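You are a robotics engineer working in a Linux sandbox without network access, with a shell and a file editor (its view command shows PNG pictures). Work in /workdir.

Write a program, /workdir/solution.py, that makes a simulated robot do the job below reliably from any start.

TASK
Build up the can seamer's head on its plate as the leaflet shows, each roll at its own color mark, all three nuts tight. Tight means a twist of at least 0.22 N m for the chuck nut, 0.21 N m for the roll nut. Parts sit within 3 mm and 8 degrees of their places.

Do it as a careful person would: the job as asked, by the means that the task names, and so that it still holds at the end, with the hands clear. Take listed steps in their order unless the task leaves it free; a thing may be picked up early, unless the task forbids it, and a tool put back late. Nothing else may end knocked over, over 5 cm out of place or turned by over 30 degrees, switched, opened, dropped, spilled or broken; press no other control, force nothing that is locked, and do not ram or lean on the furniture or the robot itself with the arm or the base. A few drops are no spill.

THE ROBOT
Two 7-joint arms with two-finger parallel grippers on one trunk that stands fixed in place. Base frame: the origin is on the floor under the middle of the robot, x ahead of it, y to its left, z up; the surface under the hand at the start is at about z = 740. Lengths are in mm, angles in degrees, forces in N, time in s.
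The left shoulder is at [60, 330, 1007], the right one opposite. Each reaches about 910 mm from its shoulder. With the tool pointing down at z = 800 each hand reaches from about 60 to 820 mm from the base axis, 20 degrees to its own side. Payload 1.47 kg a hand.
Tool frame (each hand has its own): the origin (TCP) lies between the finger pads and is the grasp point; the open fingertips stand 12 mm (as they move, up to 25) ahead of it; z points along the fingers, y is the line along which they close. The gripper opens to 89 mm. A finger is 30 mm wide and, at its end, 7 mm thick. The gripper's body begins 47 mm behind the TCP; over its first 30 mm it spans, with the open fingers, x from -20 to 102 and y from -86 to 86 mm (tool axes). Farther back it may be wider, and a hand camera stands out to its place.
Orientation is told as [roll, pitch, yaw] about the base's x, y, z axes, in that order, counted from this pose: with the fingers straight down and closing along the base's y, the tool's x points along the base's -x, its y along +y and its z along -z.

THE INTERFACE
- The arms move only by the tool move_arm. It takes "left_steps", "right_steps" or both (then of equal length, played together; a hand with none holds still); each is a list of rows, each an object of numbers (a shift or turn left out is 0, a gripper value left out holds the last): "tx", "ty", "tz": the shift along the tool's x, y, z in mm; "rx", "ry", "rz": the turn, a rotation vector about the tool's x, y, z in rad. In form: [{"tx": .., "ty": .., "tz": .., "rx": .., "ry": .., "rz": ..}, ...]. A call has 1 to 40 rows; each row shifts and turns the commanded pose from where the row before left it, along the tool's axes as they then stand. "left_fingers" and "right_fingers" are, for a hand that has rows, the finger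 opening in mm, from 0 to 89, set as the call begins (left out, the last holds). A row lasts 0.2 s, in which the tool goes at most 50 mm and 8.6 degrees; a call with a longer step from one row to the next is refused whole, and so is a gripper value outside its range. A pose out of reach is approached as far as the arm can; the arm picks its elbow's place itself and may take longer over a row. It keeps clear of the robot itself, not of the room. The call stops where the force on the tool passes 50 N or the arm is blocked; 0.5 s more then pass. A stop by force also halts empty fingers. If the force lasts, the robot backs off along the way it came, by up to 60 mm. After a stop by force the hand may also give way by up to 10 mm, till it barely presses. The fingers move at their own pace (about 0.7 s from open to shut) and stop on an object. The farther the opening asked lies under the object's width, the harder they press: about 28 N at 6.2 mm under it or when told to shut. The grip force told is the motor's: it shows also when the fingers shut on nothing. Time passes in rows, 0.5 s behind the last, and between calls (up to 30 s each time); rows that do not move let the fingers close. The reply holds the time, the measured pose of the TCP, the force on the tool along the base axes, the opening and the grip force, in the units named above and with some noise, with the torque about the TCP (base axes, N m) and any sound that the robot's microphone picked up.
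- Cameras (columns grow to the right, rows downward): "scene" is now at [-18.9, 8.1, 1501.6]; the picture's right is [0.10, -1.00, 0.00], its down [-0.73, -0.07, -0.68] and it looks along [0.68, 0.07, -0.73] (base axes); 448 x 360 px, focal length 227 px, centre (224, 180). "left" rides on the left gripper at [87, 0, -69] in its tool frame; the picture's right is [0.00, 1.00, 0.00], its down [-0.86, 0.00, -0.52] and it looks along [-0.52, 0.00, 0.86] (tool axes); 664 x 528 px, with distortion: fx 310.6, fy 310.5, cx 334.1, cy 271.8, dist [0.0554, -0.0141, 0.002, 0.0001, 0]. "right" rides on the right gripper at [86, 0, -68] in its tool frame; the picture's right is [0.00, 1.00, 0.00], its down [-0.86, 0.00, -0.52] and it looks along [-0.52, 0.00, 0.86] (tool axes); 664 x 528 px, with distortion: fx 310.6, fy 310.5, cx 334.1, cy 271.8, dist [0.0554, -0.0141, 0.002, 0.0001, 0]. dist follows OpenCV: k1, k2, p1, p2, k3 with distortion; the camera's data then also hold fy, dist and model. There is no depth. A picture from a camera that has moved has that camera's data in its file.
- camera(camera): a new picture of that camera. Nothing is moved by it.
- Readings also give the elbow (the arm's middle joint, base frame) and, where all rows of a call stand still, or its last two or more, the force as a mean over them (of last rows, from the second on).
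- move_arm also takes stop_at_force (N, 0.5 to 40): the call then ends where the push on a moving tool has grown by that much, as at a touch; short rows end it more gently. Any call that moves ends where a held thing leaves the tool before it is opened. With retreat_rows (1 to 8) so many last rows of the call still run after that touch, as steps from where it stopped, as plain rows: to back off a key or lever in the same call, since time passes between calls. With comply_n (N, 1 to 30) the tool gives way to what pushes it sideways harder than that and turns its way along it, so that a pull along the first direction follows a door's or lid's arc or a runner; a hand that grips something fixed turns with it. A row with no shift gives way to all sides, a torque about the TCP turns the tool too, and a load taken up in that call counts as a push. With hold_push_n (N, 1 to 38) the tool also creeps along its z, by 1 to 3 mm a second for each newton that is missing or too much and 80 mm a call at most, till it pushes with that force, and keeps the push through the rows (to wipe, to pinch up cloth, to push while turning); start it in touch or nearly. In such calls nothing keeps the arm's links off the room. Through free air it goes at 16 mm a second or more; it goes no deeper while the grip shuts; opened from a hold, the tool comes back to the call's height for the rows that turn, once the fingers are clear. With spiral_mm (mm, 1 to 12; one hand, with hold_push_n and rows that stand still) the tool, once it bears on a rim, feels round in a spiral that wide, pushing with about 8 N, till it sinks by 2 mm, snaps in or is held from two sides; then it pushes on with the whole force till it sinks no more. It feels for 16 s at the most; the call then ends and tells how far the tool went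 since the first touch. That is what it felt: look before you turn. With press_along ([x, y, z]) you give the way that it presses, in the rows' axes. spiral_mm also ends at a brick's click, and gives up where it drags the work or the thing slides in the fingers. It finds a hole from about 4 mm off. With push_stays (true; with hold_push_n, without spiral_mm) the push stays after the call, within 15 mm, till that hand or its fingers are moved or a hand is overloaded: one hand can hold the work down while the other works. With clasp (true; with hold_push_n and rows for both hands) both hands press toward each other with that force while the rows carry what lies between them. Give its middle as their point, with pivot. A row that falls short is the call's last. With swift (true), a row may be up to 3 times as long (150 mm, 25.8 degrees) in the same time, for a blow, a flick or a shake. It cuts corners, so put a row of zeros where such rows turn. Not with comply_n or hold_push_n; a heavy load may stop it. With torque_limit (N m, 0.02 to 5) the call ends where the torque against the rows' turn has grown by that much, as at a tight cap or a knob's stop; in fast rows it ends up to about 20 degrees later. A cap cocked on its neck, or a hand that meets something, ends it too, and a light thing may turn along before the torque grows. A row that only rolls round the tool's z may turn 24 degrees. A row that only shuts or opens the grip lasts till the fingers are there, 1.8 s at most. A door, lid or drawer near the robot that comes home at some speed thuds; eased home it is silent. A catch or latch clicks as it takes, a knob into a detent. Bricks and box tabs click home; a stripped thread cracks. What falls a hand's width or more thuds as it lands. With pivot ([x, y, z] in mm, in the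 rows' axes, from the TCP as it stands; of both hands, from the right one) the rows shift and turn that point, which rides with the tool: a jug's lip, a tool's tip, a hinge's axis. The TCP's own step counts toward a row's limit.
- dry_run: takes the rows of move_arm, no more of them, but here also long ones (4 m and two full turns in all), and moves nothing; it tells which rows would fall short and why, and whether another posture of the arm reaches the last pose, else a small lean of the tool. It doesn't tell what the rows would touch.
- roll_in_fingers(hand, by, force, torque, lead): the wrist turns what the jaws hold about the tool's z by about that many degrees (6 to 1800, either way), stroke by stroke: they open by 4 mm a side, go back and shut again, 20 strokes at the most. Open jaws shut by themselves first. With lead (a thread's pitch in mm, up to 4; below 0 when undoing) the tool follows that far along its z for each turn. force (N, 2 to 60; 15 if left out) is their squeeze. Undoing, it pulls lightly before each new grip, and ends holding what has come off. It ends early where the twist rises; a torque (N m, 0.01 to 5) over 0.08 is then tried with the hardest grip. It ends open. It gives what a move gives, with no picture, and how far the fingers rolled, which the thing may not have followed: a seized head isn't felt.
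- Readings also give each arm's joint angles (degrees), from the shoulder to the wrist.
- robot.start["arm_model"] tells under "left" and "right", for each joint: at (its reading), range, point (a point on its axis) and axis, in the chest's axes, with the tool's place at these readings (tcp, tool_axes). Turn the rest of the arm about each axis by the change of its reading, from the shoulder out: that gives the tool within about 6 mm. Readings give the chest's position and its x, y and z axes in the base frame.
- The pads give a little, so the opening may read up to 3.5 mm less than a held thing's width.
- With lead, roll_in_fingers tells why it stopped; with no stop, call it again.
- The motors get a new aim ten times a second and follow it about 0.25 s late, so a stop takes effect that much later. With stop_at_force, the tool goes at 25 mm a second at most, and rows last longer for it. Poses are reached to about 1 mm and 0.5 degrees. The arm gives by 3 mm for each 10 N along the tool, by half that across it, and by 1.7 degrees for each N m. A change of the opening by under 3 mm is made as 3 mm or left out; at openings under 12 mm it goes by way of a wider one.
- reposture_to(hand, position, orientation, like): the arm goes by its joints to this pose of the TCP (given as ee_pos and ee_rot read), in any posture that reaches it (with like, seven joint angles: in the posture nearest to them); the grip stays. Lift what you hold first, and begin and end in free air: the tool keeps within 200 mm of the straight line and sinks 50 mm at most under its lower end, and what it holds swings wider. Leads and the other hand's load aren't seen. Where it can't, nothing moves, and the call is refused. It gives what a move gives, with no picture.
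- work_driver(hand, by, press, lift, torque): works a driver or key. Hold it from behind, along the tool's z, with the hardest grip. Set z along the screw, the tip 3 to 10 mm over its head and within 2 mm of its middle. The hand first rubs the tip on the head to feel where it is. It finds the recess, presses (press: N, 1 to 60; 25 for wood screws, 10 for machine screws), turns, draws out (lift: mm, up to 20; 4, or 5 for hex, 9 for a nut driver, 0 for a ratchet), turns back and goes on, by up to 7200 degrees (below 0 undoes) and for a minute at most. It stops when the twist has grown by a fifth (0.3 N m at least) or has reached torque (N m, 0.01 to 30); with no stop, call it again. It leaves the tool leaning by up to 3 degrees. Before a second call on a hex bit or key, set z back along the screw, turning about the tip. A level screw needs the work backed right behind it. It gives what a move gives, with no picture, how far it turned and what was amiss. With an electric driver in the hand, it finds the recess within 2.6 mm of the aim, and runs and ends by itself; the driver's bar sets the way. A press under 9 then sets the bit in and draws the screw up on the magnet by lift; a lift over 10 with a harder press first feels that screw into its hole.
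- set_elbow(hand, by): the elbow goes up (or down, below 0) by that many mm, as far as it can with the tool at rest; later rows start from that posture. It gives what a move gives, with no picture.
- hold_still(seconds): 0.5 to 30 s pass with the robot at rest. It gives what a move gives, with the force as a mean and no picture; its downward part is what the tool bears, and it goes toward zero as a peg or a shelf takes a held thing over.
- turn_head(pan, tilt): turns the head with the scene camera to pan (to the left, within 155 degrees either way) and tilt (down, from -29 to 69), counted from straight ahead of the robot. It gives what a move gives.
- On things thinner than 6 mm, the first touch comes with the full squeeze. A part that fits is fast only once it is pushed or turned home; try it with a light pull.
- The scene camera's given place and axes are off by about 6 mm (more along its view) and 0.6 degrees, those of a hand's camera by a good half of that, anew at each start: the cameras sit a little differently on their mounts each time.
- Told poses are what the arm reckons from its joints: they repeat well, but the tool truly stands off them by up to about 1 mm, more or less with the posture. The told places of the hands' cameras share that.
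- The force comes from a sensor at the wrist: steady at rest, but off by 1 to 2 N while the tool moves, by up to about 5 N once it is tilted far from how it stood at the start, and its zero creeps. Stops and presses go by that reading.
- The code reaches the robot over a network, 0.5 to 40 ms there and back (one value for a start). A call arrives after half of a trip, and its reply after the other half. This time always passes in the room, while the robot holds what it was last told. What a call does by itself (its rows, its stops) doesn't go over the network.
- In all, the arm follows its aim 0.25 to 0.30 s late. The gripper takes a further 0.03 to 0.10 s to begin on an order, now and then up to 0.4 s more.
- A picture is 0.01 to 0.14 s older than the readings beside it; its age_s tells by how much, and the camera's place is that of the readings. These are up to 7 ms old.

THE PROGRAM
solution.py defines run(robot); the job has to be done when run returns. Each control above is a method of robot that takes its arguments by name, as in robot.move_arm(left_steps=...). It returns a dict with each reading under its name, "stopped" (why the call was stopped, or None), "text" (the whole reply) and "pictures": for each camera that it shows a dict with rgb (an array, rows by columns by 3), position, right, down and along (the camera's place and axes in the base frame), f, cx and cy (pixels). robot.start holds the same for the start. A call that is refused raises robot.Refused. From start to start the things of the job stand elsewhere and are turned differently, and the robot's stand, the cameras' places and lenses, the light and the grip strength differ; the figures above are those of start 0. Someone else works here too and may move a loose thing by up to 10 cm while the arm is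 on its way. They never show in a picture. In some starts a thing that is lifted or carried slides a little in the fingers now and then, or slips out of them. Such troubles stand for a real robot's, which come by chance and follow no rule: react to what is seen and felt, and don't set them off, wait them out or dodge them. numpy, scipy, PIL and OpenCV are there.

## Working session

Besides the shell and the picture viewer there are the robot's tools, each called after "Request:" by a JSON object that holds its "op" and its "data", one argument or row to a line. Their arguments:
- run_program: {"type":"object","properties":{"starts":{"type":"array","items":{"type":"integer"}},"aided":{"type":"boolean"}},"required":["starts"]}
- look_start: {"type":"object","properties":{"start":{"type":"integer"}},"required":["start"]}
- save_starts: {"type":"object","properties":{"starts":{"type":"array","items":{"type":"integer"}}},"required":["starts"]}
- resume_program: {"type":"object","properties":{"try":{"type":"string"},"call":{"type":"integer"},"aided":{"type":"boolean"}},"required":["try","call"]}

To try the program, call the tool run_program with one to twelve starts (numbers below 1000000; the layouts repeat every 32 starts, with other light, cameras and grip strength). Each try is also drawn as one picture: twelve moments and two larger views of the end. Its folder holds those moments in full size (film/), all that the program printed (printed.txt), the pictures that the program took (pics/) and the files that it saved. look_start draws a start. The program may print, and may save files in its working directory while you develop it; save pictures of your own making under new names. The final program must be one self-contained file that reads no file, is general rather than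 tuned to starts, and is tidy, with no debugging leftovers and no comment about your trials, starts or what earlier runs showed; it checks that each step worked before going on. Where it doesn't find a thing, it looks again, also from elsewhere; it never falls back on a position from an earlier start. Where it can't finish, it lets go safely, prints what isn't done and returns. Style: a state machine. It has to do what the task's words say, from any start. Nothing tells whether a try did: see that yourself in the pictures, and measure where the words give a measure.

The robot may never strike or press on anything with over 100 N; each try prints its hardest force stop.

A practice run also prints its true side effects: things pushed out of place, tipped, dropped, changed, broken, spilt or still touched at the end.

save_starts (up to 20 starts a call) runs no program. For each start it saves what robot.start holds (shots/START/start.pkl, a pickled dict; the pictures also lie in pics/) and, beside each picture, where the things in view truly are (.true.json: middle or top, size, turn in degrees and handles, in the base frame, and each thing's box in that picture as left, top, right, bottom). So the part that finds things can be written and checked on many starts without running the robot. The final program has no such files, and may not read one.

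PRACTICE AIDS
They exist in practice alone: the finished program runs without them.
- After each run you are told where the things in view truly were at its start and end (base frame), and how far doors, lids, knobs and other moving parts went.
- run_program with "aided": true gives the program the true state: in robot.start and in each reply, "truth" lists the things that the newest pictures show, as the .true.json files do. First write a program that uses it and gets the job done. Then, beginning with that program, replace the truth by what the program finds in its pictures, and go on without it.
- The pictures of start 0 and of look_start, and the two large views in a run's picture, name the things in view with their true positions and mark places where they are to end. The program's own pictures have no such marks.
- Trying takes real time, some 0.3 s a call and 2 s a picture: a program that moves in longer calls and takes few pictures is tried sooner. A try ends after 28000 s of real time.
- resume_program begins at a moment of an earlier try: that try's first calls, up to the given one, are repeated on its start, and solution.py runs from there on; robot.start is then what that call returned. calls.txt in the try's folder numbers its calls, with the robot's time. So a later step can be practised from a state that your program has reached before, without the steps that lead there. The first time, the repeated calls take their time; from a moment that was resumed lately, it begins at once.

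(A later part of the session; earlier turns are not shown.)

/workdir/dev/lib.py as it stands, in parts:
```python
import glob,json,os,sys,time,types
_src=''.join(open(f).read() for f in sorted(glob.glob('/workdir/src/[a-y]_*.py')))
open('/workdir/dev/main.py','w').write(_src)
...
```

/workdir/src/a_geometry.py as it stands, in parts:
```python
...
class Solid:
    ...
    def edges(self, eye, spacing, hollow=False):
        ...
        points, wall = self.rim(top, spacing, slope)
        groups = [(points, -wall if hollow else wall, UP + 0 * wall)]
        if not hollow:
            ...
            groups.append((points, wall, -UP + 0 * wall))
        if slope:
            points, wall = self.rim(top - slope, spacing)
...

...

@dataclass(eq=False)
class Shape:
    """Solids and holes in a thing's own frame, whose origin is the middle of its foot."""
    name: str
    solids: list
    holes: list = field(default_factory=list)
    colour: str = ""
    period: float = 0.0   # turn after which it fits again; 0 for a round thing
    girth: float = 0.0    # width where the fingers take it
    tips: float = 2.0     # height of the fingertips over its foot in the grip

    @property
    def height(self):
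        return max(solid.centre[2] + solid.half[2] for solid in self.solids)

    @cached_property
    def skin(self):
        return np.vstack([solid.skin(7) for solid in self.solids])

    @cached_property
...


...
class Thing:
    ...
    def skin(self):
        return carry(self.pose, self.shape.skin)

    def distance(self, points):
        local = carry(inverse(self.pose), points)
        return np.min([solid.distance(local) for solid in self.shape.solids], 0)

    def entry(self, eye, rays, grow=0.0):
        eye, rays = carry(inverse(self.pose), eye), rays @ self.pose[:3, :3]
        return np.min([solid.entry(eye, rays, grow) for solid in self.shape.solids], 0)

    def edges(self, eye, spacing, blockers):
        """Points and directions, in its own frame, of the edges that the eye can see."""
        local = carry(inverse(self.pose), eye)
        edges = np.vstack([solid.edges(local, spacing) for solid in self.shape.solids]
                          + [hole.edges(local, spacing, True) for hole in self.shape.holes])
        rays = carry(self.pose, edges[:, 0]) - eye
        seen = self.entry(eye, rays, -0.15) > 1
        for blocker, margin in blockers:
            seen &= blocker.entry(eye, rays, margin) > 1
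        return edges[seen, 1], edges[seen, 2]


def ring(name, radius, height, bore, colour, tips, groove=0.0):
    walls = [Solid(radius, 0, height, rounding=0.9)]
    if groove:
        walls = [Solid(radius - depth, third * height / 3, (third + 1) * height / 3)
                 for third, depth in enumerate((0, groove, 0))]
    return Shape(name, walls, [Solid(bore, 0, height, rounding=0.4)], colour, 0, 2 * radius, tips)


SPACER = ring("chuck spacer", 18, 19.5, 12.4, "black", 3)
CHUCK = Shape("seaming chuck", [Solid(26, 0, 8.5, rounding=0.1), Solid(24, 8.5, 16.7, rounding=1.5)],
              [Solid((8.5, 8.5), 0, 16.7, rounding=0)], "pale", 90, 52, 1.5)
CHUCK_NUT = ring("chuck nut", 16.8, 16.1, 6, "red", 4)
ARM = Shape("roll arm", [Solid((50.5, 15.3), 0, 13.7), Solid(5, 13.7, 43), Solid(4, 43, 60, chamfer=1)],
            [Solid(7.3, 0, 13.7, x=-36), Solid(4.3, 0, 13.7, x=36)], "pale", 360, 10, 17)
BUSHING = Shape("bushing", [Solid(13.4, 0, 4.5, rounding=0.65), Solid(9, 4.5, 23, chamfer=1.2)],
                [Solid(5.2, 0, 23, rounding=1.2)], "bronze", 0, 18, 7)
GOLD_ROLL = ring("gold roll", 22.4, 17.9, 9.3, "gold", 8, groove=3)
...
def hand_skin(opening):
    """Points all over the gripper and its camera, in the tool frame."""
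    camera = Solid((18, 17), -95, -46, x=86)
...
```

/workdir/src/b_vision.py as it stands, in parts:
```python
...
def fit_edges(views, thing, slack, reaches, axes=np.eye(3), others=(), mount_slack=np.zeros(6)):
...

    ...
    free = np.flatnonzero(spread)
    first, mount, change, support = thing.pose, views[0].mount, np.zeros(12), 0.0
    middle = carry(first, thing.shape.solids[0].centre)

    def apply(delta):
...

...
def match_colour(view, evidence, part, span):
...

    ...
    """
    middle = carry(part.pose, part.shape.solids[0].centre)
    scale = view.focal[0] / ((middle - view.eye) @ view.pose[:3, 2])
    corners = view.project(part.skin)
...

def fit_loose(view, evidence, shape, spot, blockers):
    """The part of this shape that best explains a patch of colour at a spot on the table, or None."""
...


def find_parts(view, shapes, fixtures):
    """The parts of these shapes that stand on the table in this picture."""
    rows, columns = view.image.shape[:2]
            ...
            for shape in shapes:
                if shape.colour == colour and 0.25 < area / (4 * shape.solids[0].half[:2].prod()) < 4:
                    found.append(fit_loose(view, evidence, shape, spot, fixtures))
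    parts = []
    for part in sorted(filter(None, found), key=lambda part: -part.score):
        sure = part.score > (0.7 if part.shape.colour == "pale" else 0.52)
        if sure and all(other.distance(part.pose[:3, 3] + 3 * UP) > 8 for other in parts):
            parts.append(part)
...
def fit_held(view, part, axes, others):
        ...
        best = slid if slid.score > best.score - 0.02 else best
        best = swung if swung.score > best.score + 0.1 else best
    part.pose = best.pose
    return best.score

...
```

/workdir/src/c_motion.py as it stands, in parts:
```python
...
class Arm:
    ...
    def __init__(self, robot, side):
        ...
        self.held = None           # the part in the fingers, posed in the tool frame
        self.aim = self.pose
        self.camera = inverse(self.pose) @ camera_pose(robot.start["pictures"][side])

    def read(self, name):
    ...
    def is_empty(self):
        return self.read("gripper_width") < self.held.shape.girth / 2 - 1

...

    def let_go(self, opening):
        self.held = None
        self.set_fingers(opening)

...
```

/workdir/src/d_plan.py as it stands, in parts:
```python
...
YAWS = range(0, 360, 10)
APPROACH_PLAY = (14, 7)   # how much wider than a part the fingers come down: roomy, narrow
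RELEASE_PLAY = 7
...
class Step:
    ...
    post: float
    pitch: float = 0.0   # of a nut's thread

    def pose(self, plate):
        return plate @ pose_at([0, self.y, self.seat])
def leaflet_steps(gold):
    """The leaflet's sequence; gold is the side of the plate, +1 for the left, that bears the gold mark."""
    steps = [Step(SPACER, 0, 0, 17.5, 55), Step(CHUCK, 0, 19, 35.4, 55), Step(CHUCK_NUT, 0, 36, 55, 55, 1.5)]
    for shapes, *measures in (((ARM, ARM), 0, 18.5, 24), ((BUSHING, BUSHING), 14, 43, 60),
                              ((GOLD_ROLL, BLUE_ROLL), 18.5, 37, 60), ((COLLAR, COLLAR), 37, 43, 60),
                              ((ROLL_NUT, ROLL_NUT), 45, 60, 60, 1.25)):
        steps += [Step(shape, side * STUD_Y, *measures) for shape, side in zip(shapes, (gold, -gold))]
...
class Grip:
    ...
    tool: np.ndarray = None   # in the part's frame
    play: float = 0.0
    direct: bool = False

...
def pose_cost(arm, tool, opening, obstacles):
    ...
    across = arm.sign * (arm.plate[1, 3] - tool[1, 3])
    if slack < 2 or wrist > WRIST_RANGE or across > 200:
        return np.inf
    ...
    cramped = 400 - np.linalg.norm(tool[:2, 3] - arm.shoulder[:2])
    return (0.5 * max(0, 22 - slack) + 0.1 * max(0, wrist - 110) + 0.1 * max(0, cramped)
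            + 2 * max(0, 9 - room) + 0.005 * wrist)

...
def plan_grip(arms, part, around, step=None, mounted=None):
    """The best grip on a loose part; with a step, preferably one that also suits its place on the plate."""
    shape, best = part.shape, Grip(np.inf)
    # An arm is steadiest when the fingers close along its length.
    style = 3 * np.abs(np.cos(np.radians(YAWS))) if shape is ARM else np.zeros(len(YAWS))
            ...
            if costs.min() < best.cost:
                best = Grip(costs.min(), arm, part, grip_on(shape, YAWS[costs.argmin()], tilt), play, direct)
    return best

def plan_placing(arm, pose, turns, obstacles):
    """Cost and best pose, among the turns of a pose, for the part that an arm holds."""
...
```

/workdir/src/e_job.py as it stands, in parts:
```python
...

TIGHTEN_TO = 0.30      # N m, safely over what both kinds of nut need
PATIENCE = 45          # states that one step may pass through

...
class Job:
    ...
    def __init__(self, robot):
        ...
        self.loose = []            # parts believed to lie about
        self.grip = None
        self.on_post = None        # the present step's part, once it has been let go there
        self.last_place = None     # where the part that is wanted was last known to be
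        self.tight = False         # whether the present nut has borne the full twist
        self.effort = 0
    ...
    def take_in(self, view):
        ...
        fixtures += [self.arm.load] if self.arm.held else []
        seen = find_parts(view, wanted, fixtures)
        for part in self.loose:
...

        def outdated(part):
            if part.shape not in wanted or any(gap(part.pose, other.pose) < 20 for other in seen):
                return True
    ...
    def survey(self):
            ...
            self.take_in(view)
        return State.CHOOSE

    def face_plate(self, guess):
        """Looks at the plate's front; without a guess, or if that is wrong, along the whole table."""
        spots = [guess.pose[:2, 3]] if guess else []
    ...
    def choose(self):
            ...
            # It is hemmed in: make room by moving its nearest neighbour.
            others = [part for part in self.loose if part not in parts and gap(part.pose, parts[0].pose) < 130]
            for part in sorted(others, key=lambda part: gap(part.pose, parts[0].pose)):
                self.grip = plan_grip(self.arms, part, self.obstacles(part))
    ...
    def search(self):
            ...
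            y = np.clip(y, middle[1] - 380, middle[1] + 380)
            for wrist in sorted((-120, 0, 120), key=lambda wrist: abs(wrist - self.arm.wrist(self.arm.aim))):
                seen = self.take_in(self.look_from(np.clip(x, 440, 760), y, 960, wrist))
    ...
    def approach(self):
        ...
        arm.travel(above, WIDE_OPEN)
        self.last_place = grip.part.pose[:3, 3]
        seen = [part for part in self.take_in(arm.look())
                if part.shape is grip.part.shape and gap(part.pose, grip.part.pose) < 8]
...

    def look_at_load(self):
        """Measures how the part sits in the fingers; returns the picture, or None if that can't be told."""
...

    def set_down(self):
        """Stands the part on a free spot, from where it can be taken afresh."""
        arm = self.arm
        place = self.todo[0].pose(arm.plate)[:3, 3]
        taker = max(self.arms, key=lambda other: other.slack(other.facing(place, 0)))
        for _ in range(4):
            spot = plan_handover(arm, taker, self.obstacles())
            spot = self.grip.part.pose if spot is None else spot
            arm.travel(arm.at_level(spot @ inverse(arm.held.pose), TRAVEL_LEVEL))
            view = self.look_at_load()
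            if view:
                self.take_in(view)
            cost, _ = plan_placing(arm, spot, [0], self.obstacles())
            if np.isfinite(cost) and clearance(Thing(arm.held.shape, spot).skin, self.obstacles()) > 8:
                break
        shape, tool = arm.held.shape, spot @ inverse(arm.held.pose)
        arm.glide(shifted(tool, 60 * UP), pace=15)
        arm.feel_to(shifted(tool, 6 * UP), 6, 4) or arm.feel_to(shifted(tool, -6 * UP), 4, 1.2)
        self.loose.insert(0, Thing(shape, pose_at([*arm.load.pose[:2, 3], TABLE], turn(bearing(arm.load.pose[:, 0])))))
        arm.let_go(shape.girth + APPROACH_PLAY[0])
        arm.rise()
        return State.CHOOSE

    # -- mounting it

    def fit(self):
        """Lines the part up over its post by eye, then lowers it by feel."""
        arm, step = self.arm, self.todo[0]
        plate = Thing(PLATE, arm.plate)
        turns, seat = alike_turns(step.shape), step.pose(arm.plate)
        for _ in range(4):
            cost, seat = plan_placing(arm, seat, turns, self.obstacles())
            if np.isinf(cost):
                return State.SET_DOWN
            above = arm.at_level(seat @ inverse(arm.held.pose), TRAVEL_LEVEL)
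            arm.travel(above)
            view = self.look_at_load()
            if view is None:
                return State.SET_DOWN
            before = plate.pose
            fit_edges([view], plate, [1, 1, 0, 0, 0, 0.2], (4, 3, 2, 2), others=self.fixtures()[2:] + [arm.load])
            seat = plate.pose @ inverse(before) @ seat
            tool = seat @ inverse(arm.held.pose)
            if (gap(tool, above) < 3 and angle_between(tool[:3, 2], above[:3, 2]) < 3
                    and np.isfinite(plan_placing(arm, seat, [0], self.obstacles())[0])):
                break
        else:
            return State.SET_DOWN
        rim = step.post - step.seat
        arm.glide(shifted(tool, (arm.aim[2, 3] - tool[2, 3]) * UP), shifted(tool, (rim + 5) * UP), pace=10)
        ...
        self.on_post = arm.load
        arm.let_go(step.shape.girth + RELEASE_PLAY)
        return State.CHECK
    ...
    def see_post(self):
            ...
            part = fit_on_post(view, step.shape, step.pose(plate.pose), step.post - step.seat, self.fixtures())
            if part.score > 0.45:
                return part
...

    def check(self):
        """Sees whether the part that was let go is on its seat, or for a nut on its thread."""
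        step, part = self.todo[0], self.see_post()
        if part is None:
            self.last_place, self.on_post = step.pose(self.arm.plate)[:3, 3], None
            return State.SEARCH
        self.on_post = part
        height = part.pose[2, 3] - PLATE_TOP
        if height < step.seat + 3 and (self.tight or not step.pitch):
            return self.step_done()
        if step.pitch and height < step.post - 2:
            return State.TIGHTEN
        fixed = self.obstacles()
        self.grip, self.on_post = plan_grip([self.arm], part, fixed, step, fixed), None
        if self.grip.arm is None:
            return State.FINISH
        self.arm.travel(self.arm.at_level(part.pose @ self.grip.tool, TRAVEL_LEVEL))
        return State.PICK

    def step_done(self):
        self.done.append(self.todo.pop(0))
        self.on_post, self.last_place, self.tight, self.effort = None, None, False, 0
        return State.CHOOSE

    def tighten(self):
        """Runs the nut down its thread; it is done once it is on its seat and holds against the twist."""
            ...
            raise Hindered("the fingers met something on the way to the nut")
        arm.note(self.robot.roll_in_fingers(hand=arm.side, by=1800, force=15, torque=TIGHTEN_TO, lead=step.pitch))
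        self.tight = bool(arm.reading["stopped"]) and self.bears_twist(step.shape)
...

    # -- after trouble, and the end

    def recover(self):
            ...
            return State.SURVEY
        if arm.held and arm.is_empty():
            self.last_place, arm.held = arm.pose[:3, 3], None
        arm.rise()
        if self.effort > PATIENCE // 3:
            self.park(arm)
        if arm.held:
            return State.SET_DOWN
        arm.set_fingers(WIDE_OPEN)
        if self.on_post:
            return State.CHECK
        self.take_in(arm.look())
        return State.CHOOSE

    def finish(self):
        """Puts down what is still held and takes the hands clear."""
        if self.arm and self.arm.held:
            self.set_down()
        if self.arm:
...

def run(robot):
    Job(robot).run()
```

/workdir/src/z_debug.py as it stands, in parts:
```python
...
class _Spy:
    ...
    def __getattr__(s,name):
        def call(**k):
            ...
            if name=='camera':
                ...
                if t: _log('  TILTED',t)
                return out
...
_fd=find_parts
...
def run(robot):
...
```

Request:
{"op": "run_program", "data": {
  "starts": [33],
  "aided": true
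}}

```text
start 33: the program ran to its end; ended at 1042 s after 411 calls; force stops 0; side effects: none; picture: runs/014_start33/film.png
truly, at the start (base frame, mm): chuck spacer middle [747.0, 196.0, 749.0], turned 15.0 degrees; seaming chuck middle [577.0, -225.0, 748.0], turned 137.0 degrees; roll arm middle [552.0, -8.0, 770.0], turned 83.0 degrees; bronze bushing middle [759.0, 350.0, 751.0], turned -111.0 degrees; gold seaming roll middle [788.0, -156.0, 748.0], turned 96.0 degrees; thrust collar middle [623.0, 326.0, 744.0], turned 132.0 degrees; roll arm middle [548.0, 104.0, 770.0], turned 29.0 degrees; bronze bushing middle [790.0, -91.0, 751.0], turned -144.0 degrees; blue seaming roll middle [837.0, 317.0, 748.0], turned 164.0 degrees; thrust collar middle [694.0, -63.0, 744.0], turned 172.0 degrees; chuck nut middle [688.0, -150.0, 748.0], turned 169.0 degrees; roll nut middle [594.0, 442.0, 747.0], turned 145.0 degrees; roll nut middle [546.0, -136.0, 747.0], turned 176.0 degrees
truly, at the end (base frame, mm): chuck spacer middle [690.0, 60.0, 793.0], turned 5.0 degrees; seaming chuck middle [690.0, 60.0, 811.0], turned 180.0 degrees; roll arm middle [690.0, 2.0, 814.0], turned -90.0 degrees; gold seaming roll middle [690.0, 118.0, 811.0], turned 96.0 degrees; thrust collar middle [690.0, 118.0, 825.0], turned 122.0 degrees; roll arm middle [690.0, 118.0, 814.0], turned -91.0 degrees; blue seaming roll middle [690.0, 2.0, 811.0], turned 105.0 degrees; thrust collar middle [691.0, 1.0, 825.0], turned 161.0 degrees; chuck nut middle [690.0, 60.0, 828.0], turned 158.0 degrees; roll nut middle [690.0, 118.0, 836.0], turned 102.0 degrees; roll nut middle [546.0, -136.0, 747.0], turned 176.0 degrees
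chuck nut idle [-0.02, -0.02, -0.03, -0.02, -0.02]
shut 20.5 32.9 -0.09
[(176.3, -0.17), (176.1, -0.1), (175.9, -0.21), (175.8, -0.28), (175.6, -0.18), (175.4, -0.25), (175.3, -0.24), (174.7, -0.3), (174.6, -0.21), (174.4, -0.2), (174.0, -0.32), (173.8, -0.3), (173.7, -0.24), (173.3, -0.39), (173.1, -0.26), (173.0, -0.2)]
hold [-0.1, -0.2, -0.2, -0.19, -0.05]
0.16 0.04 stopped in row 3 ( -0.1 0.02
0.2 0.02 stopped in row 4 ( -0.2 0.05
0.22 0.06 stopped in row 4 ( -0.1 -0.11
0.24 -0.09 stopped in row 4 ( -0.1 -0.11
0.26 -0.02 stopped in row 4 ( -0.2 0.12
0.28 -0.1 stopped in row 5 ( -0.7 0.01
0.3 0.09 stopped in row 4 ( -0.2 -0.09
[(171.1, -0.36), (170.0, -0.42), (168.9, -0.39), (168.1, -0.37), (166.8, -0.32), (166.0, -0.33), (164.8, -0.33), (164.0, -0.3)]
roll nut idle [0.01, 0.01, 0.01, -0.0, 0.01]
shut 20.9 27.6 -0.0
[(145.4, -0.01), (145.1, -0.1), (145.0, -0.08), (144.7, -0.11), (144.6, -0.23), (144.5, -0.24), (144.4, -0.23), (143.8, -0.25), (143.7, -0.18), (143.6, -0.22), (143.4, -0.21), (142.8, -0.25), (142.7, -0.19), (142.6, -0.2), (142.0, -0.22), (141.9, -0.16)]
hold [-0.12, -0.13, -0.1, -0.09, -0.09]
0.16 -0.0 stopped in row 2 ( -0.2 0.06
0.2 0.01 stopped in row 4 ( -0.3 0.11
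0.22 -0.0 stopped in row 4 ( -0.6 0.09
0.24 0.01 None -7.4 -0.16
0.26 0.02 None -7.6 -0.08
0.28 0.01 None -7.7 -0.22
0.3 -0.0 stopped in row 5 ( -1.1 -0.01
[(115.3, -0.32), (114.5, -0.27), (113.5, -0.28), (112.5, -0.28), (111.4, -0.24), (110.2, -0.24), (109.2, -0.24), (108.2, -0.23)]
Not done: the roll nut, screwed on tight
Not done: the roll nut, screwed on tight
calls 293 t 1042.5
```

```bash
cd /workdir; cp -r src /tmp/src_v2; cat > dev/ed.py <<'E'
def sub(f,a,b,n=1):
    s=open(f).read(); assert s.count(a)>=1,(f,a); open(f,'w').write(s.replace(a,b) if n==0 else s.replace(a,b,n))
def between(f,a,b,new):
    s=open(f).read(); i=s.index(a); j=s.index(b,i) if b else len(s); open(f,'w').write(s[:i]+new+s[j:])
G,V,M,P,J,Z=['/workdir/src/'+f for f in('a_geometry.py','b_vision.py','c_motion.py','d_plan.py','e_job.py','z_debug.py')]
E
cd dev; python - <<'E'
from ed import *
# ---------------- geometry
between(G,'''        groups = [(points, -wall if hollow''','''        if slope:''','''        facing = -1 if hollow else 1
        groups = [(points, facing * wall, UP + 0 * wall)]
        points, wall = self.rim(-top, spacing)
        groups.append((points, facing * wall, -UP + 0 * wall))
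''')
sub(G,'''@dataclass(eq=False)
class Shape:''','''@dataclass(eq=False)
class Rest:
    """A way other than upright in which a part can lie, and where the fingers then take it."""
    tilt: float
    handle: float   # height on the part's own axis
    girth: float
    axis: tuple = (1, 0, 0)


@dataclass(eq=False)
class Shape:''')
sub(G,'''in the grip

    @property
    def height''','''in the grip
    rests: tuple = ()
    two_faced: bool = False   # looks the same either way up

    @cached_property
    def middle(self):
        return np.average([solid.centre for solid in self.solids], 0, [solid.half.prod() for solid in self.solids])

    @property
    def height''')
sub(G,'''        return carry(self.pose, self.shape.skin)
''','''        return carry(self.pose, self.shape.skin)

    @property
    def middle(self):
        return carry(self.pose, self.shape.middle)

    @property
    def tilt(self):
        return angle_between(self.pose[:3, 2], UP)

    @property
    def rest(self):
        """The nearest of the tipped ways to lie; None if upright is nearer."""
        nearest = min(self.shape.rests, key=lambda rest: abs(rest.tilt - self.tilt))
        return nearest if self.tilt > 50 else None

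    def apart(self, other):
        return np.linalg.norm((self.middle - other.middle)[:2])

    def turned(self, spin):
        """The thing, turned by a matrix about its middle."""
        return Thing(self.shape, pose_at(self.middle - spin @ self.middle, spin) @ self.pose, self.score)

    def flipped(self):
        return self.turned(turn(180, self.pose[:3, 0]))

    def laid_at(self, spot, level=TABLE):
        return Thing(self.shape, shifted(self.pose, [*(spot - self.middle)[:2], level - self.skin[:, 2].min()]))

    def settled(self):
        """The part as it comes to lie when it is let go just over the table."""
        fall = (self.rest.tilt if self.rest else 0) - self.tilt
        return self.turned(turn(fall, unit(np.cross(UP, self.pose[:3, 2])))).laid_at(self.middle)
''')
sub(G,'''    return Shape(name, walls, [Solid(bore, 0, height, rounding=0.4)], colour, 0, 2 * radius, tips)''',
'''    return Shape(name, walls, [Solid(bore, 0, height, rounding=0.4)], colour, 0, 2 * radius, tips,
                 (Rest(90, height / 2, 2 * radius), Rest(180, height / 2, 2 * radius)), two_faced=True)''')
sub(G,'''"pale", 90, 52, 1.5)''','''"pale", 90, 52, 1.5,
              (Rest(90, 5, 52), Rest(104, 5, 52), Rest(180, 5, 52)))''')
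sub(G,'''"pale", 360, 10, 17)''','''"pale", 360, 10, 17,
            (Rest(90, 36, 10), Rest(135, 7, 30.6, (0, 1, 0))))''')
sub(G,'''"bronze", 0, 18, 7)''','''"bronze", 0, 18, 7, (Rest(104, 3, 26.8), Rest(180, 3, 26.8)))''')
between(G,'''    """Points all over the gripper and its camera''',None,'''    """Points all over the gripper, its camera and the wrist, in the tool frame."""
    solids = hand_shape(opening).solids + [Solid((18, 17), -95, -46, x=86), Solid(58, -305, -165)]
    return np.vstack([solid.skin(6 if solid.centre[2] > -90 else 20) for solid in solids])
''')
# ---------------- vision
sub(V,'''    first, mount, change, support = thing.pose, views[0].mount, np.zeros(12), 0.0
    middle = carry(first, thing.shape.solids[0].centre)
''','''    first, middle, mount, change, support = thing.pose, thing.middle, views[0].mount, np.zeros(12), 0.0
''')
sub(V,'''    middle = carry(part.pose, part.shape.solids[0].centre)
''','''    middle = part.middle
''')
between(V,'def fit_loose(','def find_parts(','''def fit_loose(view, evidence, shape, rest, spot, blockers):
    """The part of this shape, lying so, that best explains a patch of colour at a spot on the table, or None."""
    lying = Thing(shape, pose_at([0, 0, 0], turn(rest.tilt, rest.axis) if rest else None)).laid_at(spot)
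    period = shape.period if rest is None or rest.tilt == 180 else 180 if shape.two_faced else 360
    guesses = [lying.turned(turn(yaw)) for yaw in range(0, int(period) or 1, 10)]
    for guess in guesses:
        guess.score = match_colour(view, evidence, guess, 18)[0]
    part = surest(guesses)
    if part.score < 0.25:
        return None
    match_colour(view, evidence, part, 6)
    ways = [part.turned(turn(period * share)) for share in ([0, 0.5] if period else [0])]
    for way in ways:
        scale = view.focal[0] / np.linalg.norm(way.middle - view.eye)
        support = fit_edges([view], way, [2, 2, 0, 0, 0, 10 if period else 0],
                            (2 + 2 * scale, 2 + scale, 2, 1.5), others=blockers)
        agreement, in_sight = match_colour(view, evidence, way, 0)
        way.score = (agreement / in_sight + support) / 2 if in_sight > 0.75 else 0.0
    return surest(ways)


''')
sub(V,'''def find_parts(view, shapes, fixtures):
    """The parts of these shapes that stand on the table in this picture."""''','''def find_parts(view, shapes, tumbled, fixtures):
    """The parts of these shapes on the table in this picture; those of the tumbled shapes may lie any way."""''')
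sub(V,'''                if shape.colour == colour and 0.25 < area / (4 * shape.solids[0].half[:2].prod()) < 4:
                    found.append(fit_loose(view, evidence, shape, spot, fixtures))
''','''                rests = [rest for rest in shape.rests if shape in tumbled and not (shape.two_faced and rest.tilt == 180)]
                if shape.colour == colour and (0.1 if rests else 0.25) < area / (4 * shape.solids[0].half[:2].prod()) < 4:
                    found += [fit_loose(view, evidence, shape, rest, spot, fixtures) for rest in [None] + rests]
''')
sub(V,'all(other.distance(part.pose[:3, 3] + 3 * UP) > 8 for other in parts)','all(other.distance(part.middle) > 6 for other in parts)')
sub(V,'''        best = swung if swung.score > best.score + 0.1 else best
    part.pose = best.pose
''','''        best = swung if swung.score > best.score + 0.1 else best
        part.pose = best.pose
''')
# ---------------- motion
sub(M,'''        self.aim = self.pose
        self.camera''','''        self.girth = 0.0           # its width there
        self.failures = []         # tool poses that were tried in vain
        self.aim = self.pose
        self.camera''')
sub(M,'self.held.shape.girth / 2 - 1','self.girth / 2 - 1')
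sub(M,'''            self.aim = self.pose
            raise Hindered(stopped or "the arm fell short")''','''            self.aim = self.pose
            self.failures.append(start)
            raise Hindered(stopped or "the arm fell short")''')
sub(M,'''    def let_go(self, opening):
        self.held = None
        self.set_fingers(opening)''','''    def let_go(self, play):
        self.held = None
        self.set_fingers(self.girth + play)''')
# ---------------- planning
sub(P,'APPROACH_PLAY = ','PITCHES = range(-35, 61, 5)   # below these the camera would meet the table, above them the wrist\nAPPROACH_PLAY = ')
sub(P,'''    pitch: float = 0.0   # of a nut's thread
''','''    pitch: float = 0.0   # of a nut's thread
    twist: float = 0.0   # at which a nut is tight, in N m
''')
sub(P,'55, 55, 1.5)]','55, 55, 1.5, 0.22)]'); sub(P,'60, 60, 1.25))','60, 60, 1.25, 0.21))')
sub(P,'''    play: float = 0.0
    direct''','''    girth: float = 0.0
    play: float = 0.0
    direct''')
sub(P,'''    if slack < 2 or wrist > WRIST_RANGE or across > 200:''','''    inward = tool[:2, 2] @ unit(arm.shoulder[:2] - tool[:2, 3])
    if slack < 2 or wrist > WRIST_RANGE or across > 200 or inward > 0.6:''')
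sub(P,'''    return (0.5 * max(0, 22 - slack) + 0.1 * max(0, wrist - 110) + 0.1 * max(0, cramped)
            + 2 * max(0, 9 - room) + 0.005 * wrist)''','''    failed = sum(gap(tool, other) < 10 and np.trace(tool[:3, :3].T @ other[:3, :3]) > 2.9 for other in arm.failures)
    return (0.5 * max(0, 22 - slack) + 0.1 * max(0, wrist - 110) + 0.1 * max(0, cramped) + 40 * max(0, inward - 0.3)
            + 2 * max(0, 9 - room) + 0.005 * wrist + 25 * failed)''')
sub(P,'''    shape, best = part.shape, Grip(np.inf)
''','''    if part.rest:
        return plan_turning(arms, part, around)
    shape, best = part.shape, Grip(np.inf)
''')
sub(P,'tilt), play, direct)','tilt), shape.girth, play, direct)')
between(P,'def plan_placing(',None,'''def landing_cost(held, girth, pitch):
    """How poor it is to let a part, posed in the tool frame, go on the table from a hand at this pitch."""
    tool = tool_pose([0, 0, 0], 0, pitch)
    part = Thing(held.shape, tool @ held.pose)
    drop = max(0, part.skin[:, 2].min() - (hand_skin(round(girth)) @ tool[2, :3]).min())
    # From a small tilt it falls upright; from its side it takes one more turn, from its head two.
    outcomes = [(part.tilt / 8) ** 2, 50 + (abs(part.tilt - 92) / 3) ** 2, 100 + (180 - part.tilt) / 3]
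    return min(outcomes) + (pitch / 20) ** 2 + (drop / 3) ** 2


def plan_turning(arms, part, around):
    """The best grip by which to turn a tipped part toward upright, about the line along which the fingers close."""
    rest, best = part.rest, Grip(np.inf)
    handle, floor = carry(part.pose, rest.handle * UP), part.skin[:, 2].min()
    yaws = YAWS if part.tilt > 170 else bearing(part.pose[:, 2]) + np.array([0, 180])
    for yaw, pitch, aside, depth in product(yaws, PITCHES, (-8, -4, 0, 4, 8), (5, 8, 11)):
        axes = tool_pose([0, 0, 0], yaw, pitch)[:3, :3]
        tool = pose_at(handle + axes @ [aside, 0, depth - tip_reach(rest.girth)], axes)
        basic = (pitch / 20) ** 2 + (aside / 5) ** 2 + (11 - depth)
        if basic >= best.cost or carry(tool, hand_skin(round(rest.girth)))[:, 2].min() < floor + 1.5:
            continue
        held = Thing(part.shape, inverse(tool) @ part.pose)
        basic += min(landing_cost(held, rest.girth, after) for after in PITCHES)
        for play, arm in product(APPROACH_PLAY, arms):
            if basic < best.cost and clearance(carry(tool, hand_skin(round(rest.girth + play))), [(part, 0)]) > 2:
                cost = basic + APPROACH_PLAY[0] - play + pose_cost(arm, tool, rest.girth + play, around)
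                if cost < best.cost:
                    best = Grip(cost, arm, part, inverse(part.pose) @ tool, rest.girth, play)
    return best


def best_release(arm, tools, obstacles):
    """The least awkward of some tool poses in which to let the held part go, and its cost."""
    costs = [pose_cost(arm, tool, arm.girth + RELEASE_PLAY, obstacles) + 0.02 * abs(arm.wrist(tool) - arm.winding)
             for tool in tools]
    return tools[np.argmin(costs)], min(costs)


def plan_set_down(arm, taker, obstacles):
    """A tool pose that puts the held part on a roomy spot of the table, in easy reach of the taker; or None."""
    spots = np.array([[x, arm.plate[1, 3] + y, TABLE] for x in range(400, 700, 20) for y in range(-300, 301, 20)], float)
    room = np.min([obstacle.distance(spots + 4 * UP) for obstacle, _ in obstacles], 0) - arm.held.shape.solids[0].half[0]
    costs = np.maximum(0, 75 - room) + 0.03 * np.linalg.norm(spots - arm.pose[:3, 3], axis=1)
    for user in (arm, taker):
        costs += np.maximum(0, np.abs(np.linalg.norm(spots[:, :2] - user.shoulder[:2], axis=1) - 530) - 110)
        costs += np.maximum(0, user.sign * (user.plate[1, 3] - spots[:, 1]) - 150)
    best, least = None, np.inf
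    for pitch, index in product(PITCHES, np.argsort(costs)[:40:2]):
        basic = landing_cost(arm.held, arm.girth, pitch) + 0.3 * costs[index]
        if basic < least and room[index] > 15:
            level = arm.at_level(tool_pose(spots[index], 0, pitch), TABLE + 1.5)
            tool, cost = best_release(arm, [tool_pose(level[:3, 3], yaw, pitch) for yaw in YAWS[::2]], obstacles)
            if basic + cost < least:
                best, least = tool, basic + cost
    return best
''')
# ---------------- job
between(J,'TIGHTEN_TO = ','PATIENCE','''TIGHTEN_TO = 0.30      # N m, as far as the grip allows
TWIST_DOUBT = 0.025    # N m, of the wrist's reading
SEATED = 3.0           # how far above its seat a part may seem to be
''')
sub(J,'PATIENCE = 45 ','PATIENCE = 70 ')
sub(J,'self.tight = False         # whether the present nut has borne the full twist','self.twist = None          # that the present nut has borne, once it has been turned')
sub(J,'''        self.grip = None
''','''        self.tumbled = set()       # shapes of which one may have tipped over
        self.grip = None
''')
between(J,'        seen = find_parts(view, wanted','        def outdated','''        seen = find_parts(view, wanted, self.tumbled, fixtures)
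        for known in self.loose:
            near = [part for part in seen if part.apart(known) < 20]
            for part in near:
                if part.shape.two_faced and part.pose[:3, 2] @ known.pose[:3, 2] < -0.5:
                    part.pose = part.flipped().pose
            if not near and np.linalg.norm(known.middle - view.eye) < 260 and view.inside(view.project(known.skin)).all():
                # Shade can hide a part's colour, but not its edges.
                twin = Thing(known.shape, known.pose)
                twin.score = fit_edges([view], twin, [2, 2, 0, 0, 0, 3], (6, 4, 3, 2, 2), others=fixtures)
                seen += [twin] if twin.score > 0.55 else []

''')
sub(J,'any(gap(part.pose, other.pose) < 20 for other in seen)','any(part.apart(other) < 20 for other in seen)')
sub(J,'''gap(part.pose, parts[0].pose) < 130]
            for part in sorted(others, key=lambda part: gap(part.pose, parts[0].pose)):''','''part.apart(parts[0]) < 130]
            for part in sorted(others, key=parts[0].apart):''')
sub(J,'''            for wrist in sorted((-120, 0, 120), key=lambda wrist: abs(wrist - self.arm.wrist(self.arm.aim))):''','''            for wrist in sorted((-120, 0, 120), key=lambda wrist: abs(wrist - self.arm.winding)):''')
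sub(J,'''                    return State.CHOOSE
        return State.SEARCH
''','''                    return State.CHOOSE
        self.tumbled.add(self.todo[0].shape)
        return State.SEARCH
''')
between(J,'        self.last_place = grip.part.pose[:3, 3]\n','    def look_at_load','''        known, self.last_place = grip.part, grip.part.middle
        seen = [part for part in self.take_in(arm.look()) if part.shape is known.shape and part.apart(known) < 8]
        if not seen:
            self.loose = [part for part in self.loose if part is not known]
            return State.CHOOSE
        part, tool = seen[0], shifted(tool, seen[0].middle - known.middle)
        grip.part, grip.tool = part, inverse(part.pose) @ tool
        spun = wrapped(bearing(part.pose[:, 0]) - bearing(known.pose[:, 0]), part.shape.period or 1)
        turned = max(abs(spun), angle_between(part.pose[:3, 2], known.pose[:3, 2])) > 10
        blocked = np.isinf(pose_cost(arm, tool, grip.girth + grip.play, self.obstacles(part)))
        return State.CHOOSE if turned or blocked else State.PICK

    def pick(self):
        """Comes down round the part, shuts the fingers, checks the width and lifts."""
        arm, grip, part = self.arm, self.grip, self.grip.part
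        tool = part.pose @ grip.tool
        arm.glide(shifted(tool, (arm.aim[2, 3] - tool[2, 3]) * UP), fingers=grip.girth + grip.play)
        if arm.feel_to(tool, 8, 4):
            if arm.pose[2, 3] > tool[2, 3] + 2.5:
                arm.failures.append(tool)
                raise Hindered("the fingers met something on the way down")
            arm.move([shifted(arm.aim, 2 * UP)])
        arm.set_fingers(0)
        if not -4 < arm.read("gripper_width") - grip.girth < 2.5:
            arm.set_fingers(grip.girth + grip.play)
            arm.failures.append(tool)
            raise Hindered(f"the fingers missed the {part.shape.name}")
        self.loose = [other for other in self.loose if other is not part]
        held = Thing(part.shape, inverse(arm.pose) @ part.pose)
        arm.held, arm.girth = Thing(part.shape, shifted(held.pose, held.middle * [0, -1, 0])), grip.girth
        self.on_post, self.twist = None, None
        arm.rise()
        return State.FIT if grip.direct else State.SET_DOWN

''')
between(J,'    def set_down(self)','    # -- mounting it','''    def set_down(self):
        """Puts the part on a free spot, as near to upright as the hand can turn it, to be taken afresh."""
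        arm = self.arm
        place = self.todo[0].pose(arm.plate)[:3, 3]
        taker = max(self.arms, key=lambda other: other.slack(other.facing(place, 0)))
        for _ in range(4):
            tool, tilt = plan_set_down(arm, taker, self.obstacles()), None
            if tool is None:
                tool = self.grip.part.pose @ self.grip.tool   # back to where it came from
                break
            arm.travel(arm.at_level(tool, TRAVEL_LEVEL))
            tilt, view = arm.load.tilt, self.look_at_load()
            if view:
                self.take_in(view)
            tool = arm.at_level(tool, TABLE + 1.5)
            room = clearance(carry(tool, arm.held.skin), self.obstacles())
            if abs(arm.load.tilt - tilt) < 6 and room > 8 and np.isfinite(best_release(arm, [tool], self.obstacles())[1]):
                break
        arm.travel(arm.at_level(tool, TRAVEL_LEVEL))
        arm.feel_to(shifted(tool, 8 * UP), 6, 4) or arm.feel_to(shifted(tool, -7 * UP), 4, 1.2)
        self.loose.insert(0, arm.load.settled())
        arm.let_go(APPROACH_PLAY[0])
        arm.rise()
        return State.CHOOSE

''')
between(J,'        plate = Thing(PLATE, arm.plate)\n        turns','        rim = step.post','''        plate = Thing(PLATE, arm.plate)
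        seats = [step.pose(arm.plate) @ pose_at([0, 0, 0], turn(spin)) for spin in alike_turns(step.shape)]
        for _ in range(4):
            tool, cost = best_release(arm, [seat @ inverse(arm.held.pose) for seat in seats], self.obstacles())
            if np.isinf(cost):
                return State.SET_DOWN
            seat, above = inverse(plate.pose) @ tool @ arm.held.pose, arm.at_level(tool, TRAVEL_LEVEL)
            arm.travel(above)
            view = self.look_at_load()
            if view is None:
                return State.SET_DOWN
            seen = self.see_plate(view, arm.load)
            tool = seen @ seat @ inverse(arm.held.pose)
            if (gap(tool, above) < 3 and angle_between(tool[:3, 2], above[:3, 2]) < 3
                    and np.isfinite(best_release(arm, [tool], self.obstacles())[1])):
                break
        else:
            return State.SET_DOWN
''')
sub(J,'''        plate = Thing(PLATE, arm.plate)
        seats =''','''        seats =''')
sub(J,'inverse(plate.pose) @ tool @ arm.held.pose','inverse(arm.plate) @ tool @ arm.held.pose')
sub(J,'''            seen = self.see_plate(view, arm.load)
            tool = seen @ seat''','''            tool = self.see_plate(view, arm.load) @ seat''')
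sub(J,'''    def fit(self):''','''    def see_plate(self, view, part):
        """The plate's pose as it shows in one picture, past a part."""
        plate = Thing(PLATE, self.arm.plate)
        fit_edges([view], plate, [1, 1, 0, 0, 0, 0.2], (4, 3, 2, 2), others=self.fixtures()[2:] + [part])
        return plate.pose

    def fit(self):''')
sub(J,'arm.let_go(step.shape.girth + RELEASE_PLAY)','arm.let_go(RELEASE_PLAY)')
between(J,'''            plate = Thing(PLATE, arm.plate)
            fit_edges([view], plate''','            if part.score > 0.45','''            seat = step.pose(self.see_plate(view, Thing(step.shape, step.pose(arm.plate))))
            part = fit_on_post(view, step.shape, seat, step.post - step.seat, self.fixtures())
''')
between(J,'    def check(self)','    def step_done','''    def check(self):
        """Sees whether the part that was let go is on its seat, or for a nut on its thread; else takes it off."""
        step, part = self.todo[0], self.see_post()
        self.on_post = part
        if part is None:
            self.last_place = step.pose(self.arm.plate)[:3, 3]
            self.tumbled.add(step.shape)
            return State.SEARCH
        height = part.pose[2, 3] - PLATE_TOP
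        seated = height < step.seat + SEATED
        if seated and (not step.pitch or (self.twist or 0) > step.twist + TWIST_DOUBT):
            return self.step_done()
        if seated and self.twist is None:
            # Only a nut that is the wrong way up slides past its thread.
            part = part.flipped()
            self.tumbled.add(step.shape)
        elif step.pitch and height < step.post - 2:
            return State.TIGHTEN
        self.grip = plan_grip([self.arm], part, self.obstacles(), step, self.obstacles())
        if self.grip.arm is None:
            return State.FINISH
        self.arm.travel(self.arm.at_level(part.pose @ self.grip.tool, TRAVEL_LEVEL))
        return State.PICK

''')
sub(J,'''self.tight, self.effort = None, None, False, 0
''','''self.twist, self.effort = None, None, None, 0
        for arm in self.arms:
            arm.failures.clear()
''')
between(J,'        arm.note(self.robot.roll_in_fingers','    # -- after trouble','''        self.twist, left = 0.0, nut.pose[2, 3] - PLATE_TOP - step.seat
        arm.note(self.robot.roll_in_fingers(hand=arm.side, by=360 * float(np.clip(left / step.pitch + 1.5, 1.5, 5)),
                                            force=15, torque=step.twist + 0.05, lead=step.pitch))
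        if left < SEATED:
            self.twist = self.feel_twist(step.shape)
        return State.CHECK

    def feel_twist(self, shape):
        """Turns the nut on, a degree at a time, in the hardest grip; returns the most twist that it bore."""
        arm, twist = self.arm, 0.0
        idle = arm.read("wrist_torque")[2]
        arm.set_fingers(0)
        for _ in range(15):
            arm.move([arm.aim @ pose_at([0, 0, 0], turn(angle)) for angle in (0.5, 1.0)])
            twist = max(twist, arm.read("wrist_torque")[2] - idle)
            if twist > TIGHTEN_TO:
                break
        arm.set_fingers(shape.girth + 12)
        return twist

''')
between(J,'        if arm.held and arm.is_empty():','    def finish','''        if arm.held and arm.is_empty():
            self.tumbled.add(arm.held.shape)
            if gap(arm.pose, self.todo[0].pose(arm.plate)) < 40:
                self.on_post = arm.load
            self.last_place, arm.held = arm.pose[:3, 3], None
        arm.rise()
        if len(arm.failures) > 2:
            self.park(arm)
        if arm.held:
            return State.SET_DOWN
        if self.on_post:
            return State.CHECK
        self.robot.hold_still(seconds=2)
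        self.take_in(self.look_from(*arm.pose[:2, 3], 940, np.clip(arm.winding, -140, 140)))
        return State.CHOOSE

''')
sub(Z,'''def find_parts(view,shapes,fixtures):
    ps=_fd(view,shapes,fixtures); _log('  seen #%d'%_T['pic'],[(p.shape.name,*p.pose[:3,3].round().astype(int).tolist(),round(float(p.score),2)) for p in ps])''','''def find_parts(view,shapes,tumbled,fixtures):
    ps=_fd(view,shapes,tumbled,fixtures); _log('  seen #%d'%_T['pic'],[(p.shape.name,*p.middle[:2].round().astype(int).tolist(),*([('T%d'%round(p.tilt),round(bearing(p.pose[:,2])))] if p.rest else []),round(float(p.score),2)) for p in ps])''')
sub(Z,"t=[(x['name'],x['centre'],x['tilt'])","t=[(x['name'],x['centre'],x['tilt'],x['yaw'])")
sub(Z,"h=k.get('hand') or","if name=='hold_still': return out\n            h=k.get('hand') or")
sub(Z,'def run(robot):','''_tt=Job.feel_twist
def _tw(self,shape): t=_tt(self,shape); _log('  twist %.3f'%t); return t
Job.feel_twist=_tw
def run(robot):''')
E
cd ..; cat > dev/inject.py <<'E'

# ---- practice only: drops made on purpose, to try the recovery
import random as _rn
_pick=Job.pick; _hit=set(); _R=_rn.Random()
def _inj(self):
    nxt=_pick(self); arm=self.arm; k=len(self.done)
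    if k in _hit or _R.random()>INJECT_P or self.grip.part.rest: return nxt
    _hit.add(k); tool=plan_set_down(arm,arm,self.obstacles())
    if tool is None: return nxt
    _log('INJECT',arm.held.shape.name)
    arm.travel(arm.at_level(arm.facing(tool[:3,3],_R.uniform(-30,30),_R.uniform(*INJECT_PITCH)),TRAVEL_LEVEL))
    arm.glide(shifted(arm.aim,-_R.uniform(20,50)*UP))
    held=arm.held; arm.held=None; arm.set_fingers(arm.girth+25); arm.set_fingers(0); arm.held=held
    raise Dropped('injected')
Job.pick=_inj
E
dev/build.sh; (echo 'INJECT_P=1.0; INJECT_PITCH=(65,88)'; cat dev/inject.py) >> solution.py; cd dev; sed -n 1,40p t9.py
```

```text
1529 solution.py
from lib import *
class Rb: pass
for st in TOURS:
    t=caltour(st); rb=Rb(); rb.start=pickle.load(open(f'/workdir/shots/{st}/start.pkl','rb')); arms=[Arm(rb,s) for s in('left','right')]
    for a in arms: a.plate=t['plate'].pose
    loose=list(t['parts']); fixed=[(t['plate'],0),(Thing(PEDESTAL,t['plate'].pose),0),(t['leaflet'],6)]; out=[]; t0=time.time()
    for s in leaflet_steps(1):
        g=min((plan_grip(arms,p,fixed+[(q,2.5) for q in loose if q is not p],s,fixed) for p in loose if p.shape is s.shape),key=lambda g:g.cost)
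        if g.arm is None: out.append(s.shape.name+':NONE'); loose.remove([p for p in loose if p.shape is s.shape][0]); continue
        T=g.part.pose@g.tool; txt='%s%s%d/%.0f%s'%(s.shape.name.split()[-1][:3],g.arm.side[0].upper(),round(angles_of(T)[1]),g.cost,'n' if g.play<10 else ''); loose.remove(g.part)
        if not g.direct:
            a=g.arm; a.held=Thing(s.shape,inverse(g.tool)); a.aim=T; tk=max(arms,key=lambda b:b.slack(b.facing(s.pose(b.plate)[:3,3],0)))
            p=plan_handover(a,tk,fixed+[(q,2.5) for q in loose]); a.held=None
            g=plan_grip(arms,Thing(s.shape,p),fixed+[(q,2.5) for q in loose],s,fixed); txt+='>%s%d/%.0f%s'%(g.arm.side[0].upper(),round(angles_of(g.tool)[1]),g.cost,'' if g.direct else '!!')
        out.append(txt); fixed.append((Thing(s.shape,s.pose(t['plate'].pose)),0))
    print(st,' '.join(out),'%.0fs'%(time.time()-t0))
```

```bash
cd /workdir/dev; cat > t24.py <<'E'
from lib import *
class Rb: pass
st=4; t=caltour(st); rb=Rb(); rb.start=pickle.load(open(f'/workdir/shots/{st}/start.pkl','rb')); arms=[Arm(rb,s) for s in('left','right')]
for a in arms: a.plate=t['plate'].pose
fixed=[(t['plate'],0),(Thing(PEDESTAL,t['plate'].pose),0),(t['leaflet'],6)]
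py=t['plate'].pose[1,3]
for s in PARTS:
    if s is BLUE_ROLL: continue
    for r in s.rests:
        out=[]; t0=time.time()
        for yaw,spot in ((0,[500,py+150,0]),(90,[700,py+220,0]),(200,[780,py-200,0]),(300,[540,py,0])):
            p=Thing(s,pose_at([0,0,0],turn(yaw)@turn(r.tilt,r.axis))).laid_at(np.array(spot))
            g=plan_grip(arms,p,fixed)
            if g.arm is None: out.append('NONE'); continue
            a=g.arm; T=p.pose@g.tool; a.held=Thing(s,inverse(g.tool)); a.girth=g.girth; a.aim=T
            h=carry(inverse(g.tool),r.handle*UP)
            tool=plan_set_down(a,a,fixed); q=Thing(s,tool@a.held.pose); a.held=None
            out.append('%s c%.0f p%.0f(%.0f,%.0f)>p%.0f w%.0f t%.0f d%.0f'%(a.side[0],g.cost,angles_of(T)[1],h[0],tip_reach(g.girth)-h[2],angles_of(tool)[1],a.wrist(tool),q.tilt,q.skin[:,2].min()-TABLE))
        print('%-13s %3d'%(s.name,r.tilt),' | '.join(out),'%.1fs'%((time.time()-t0)/4))
E
python t24.py
```

```text
chuck spacer   90 r c14 p45(0,8)>p-35 w61 t10 d5 | l c17 p-10(-0,11)>p60 w-1 t20 d5 | NONE | r c13 p45(0,8)>p-35 w-59 t10 d5 1.9s
chuck spacer  180 l c70 p-35(8,5)>p50 w-61 t95 d4 | l c70 p-35(8,5)>p50 w-108 t95 d4 | r c81 p-35(8,5)>p50 w109 t95 d4 | r c71 p-35(8,5)>p50 w109 t95 d4 4.4s
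seaming chuck  90 r c13 p40(4,11)>p-35 w61 t15 d7 | l c17 p-10(-4,11)>p60 w-1 t20 d4 | NONE | r c15 p40(8,11)>p-35 w-59 t15 d5 2.3s
seaming chuck 104 r c16 p50(4,11)>p-35 w61 t19 d6 | l c27 p-10(-0,11)>p60 w-1 t34 d3 | NONE | r c19 p60(4,8)>p-30 w-54 t14 d5 2.2s
seaming chuck 180 l c67 p60(-8,8)>p-25 w45 t95 d2 | l c67 p60(-8,8)>p-25 w45 t95 d2 | r c67 p60(-8,8)>p-25 w46 t95 d2 | l c67 p60(-8,8)>p-25 w45 t95 d2 5.1s
chuck nut      90 l c15 p-35(-0,8)>p40 w-78 t15 d6 | l c19 p-10(-4,11)>p60 w-1 t20 d4 | NONE | r c15 p60(-4,11)>p-15 w-11 t15 d5 3.1s
chuck nut     180 l c105 p-10(8,5)>p60 w-1 t110 d6 | l c106 p-10(8,5)>p60 w-1 t110 d6 | NONE | l c106 p5(0,5)>p5 w5 t180 d2 3.2s
roll arm       90 r c14 p45(-4,8)>p-35 w61 t10 d2 | l c19 p-5(4,11)>p60 w-0 t25 d2 | l c14 p45(-4,8)>p-35 w-60 t10 d2 | r c13 p45(-4,8)>p-35 w-59 t10 d2 1.7s
roll arm      135 l c48 p-35(0,11)>p60 w8 t40 d2 | l c38 p-35(0,11)>p60 w-110 t40 d2 | r c37 p60(0,11)>p-35 w61 t40 d2 | r c60 p-30(8,8)>p60 w109 t45 d2 4.7s
bushing       104 l c28 p-20(-4,5)>p60 w-81 t24 d5 | l c32 p-10(-4,8)>p60 w-1 t34 d5 | NONE | l c30 p-20(-4,5)>p60 w-108 t24 d5 4.1s
bushing       180 r c62 p60(0,11)>p-25 w46 t95 d4 | l c62 p60(0,11)>p-25 w45 t95 d4 | r c62 p60(0,11)>p-25 w46 t95 d4 | l c62 p60(-0,11)>p-25 w-48 t95 d4 13.0s
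gold roll      90 r c11 p40(4,11)>p-35 w61 t15 d4 | l c16 p-10(-0,11)>p60 w-1 t20 d5 | NONE | r c11 p40(4,11)>p-35 w-59 t15 d4 2.3s
gold roll     180 l c76 p-20(8,5)>p60 w28 t100 d1 | l c76 p-20(8,5)>p60 w-61 t100 d2 | r c116 p20(-8,5)>p20 w21 t180 d2 | r c78 p-20(8,5)>p60 w109 t100 d2 4.6s
thrust collar  90 r c20 p55(-4,5)>p-20 w35 t15 d5 | l c24 p-5(-4,8)>p60 w-1 t25 d6 | NONE | r c20 p55(-4,5)>p-20 w-30 t15 d5 2.0s
thrust collar 180 NONE | NONE | NONE | NONE 0.3s
roll nut       90 r c19 p50(-4,5)>p-25 w46 t15 d4 | l c22 p-10(-4,8)>p60 w-1 t20 d4 | NONE | r c19 p50(-4,5)>p-25 w-45 t15 d4 1.9s
roll nut      180 l c106 p0(0,5)>p0 w-1 t180 d2 | l c106 p0(0,5)>p0 w-1 t180 d2 | NONE | l c106 p0(-0,5)>p0 w-3 t180 d2 2.7s
```

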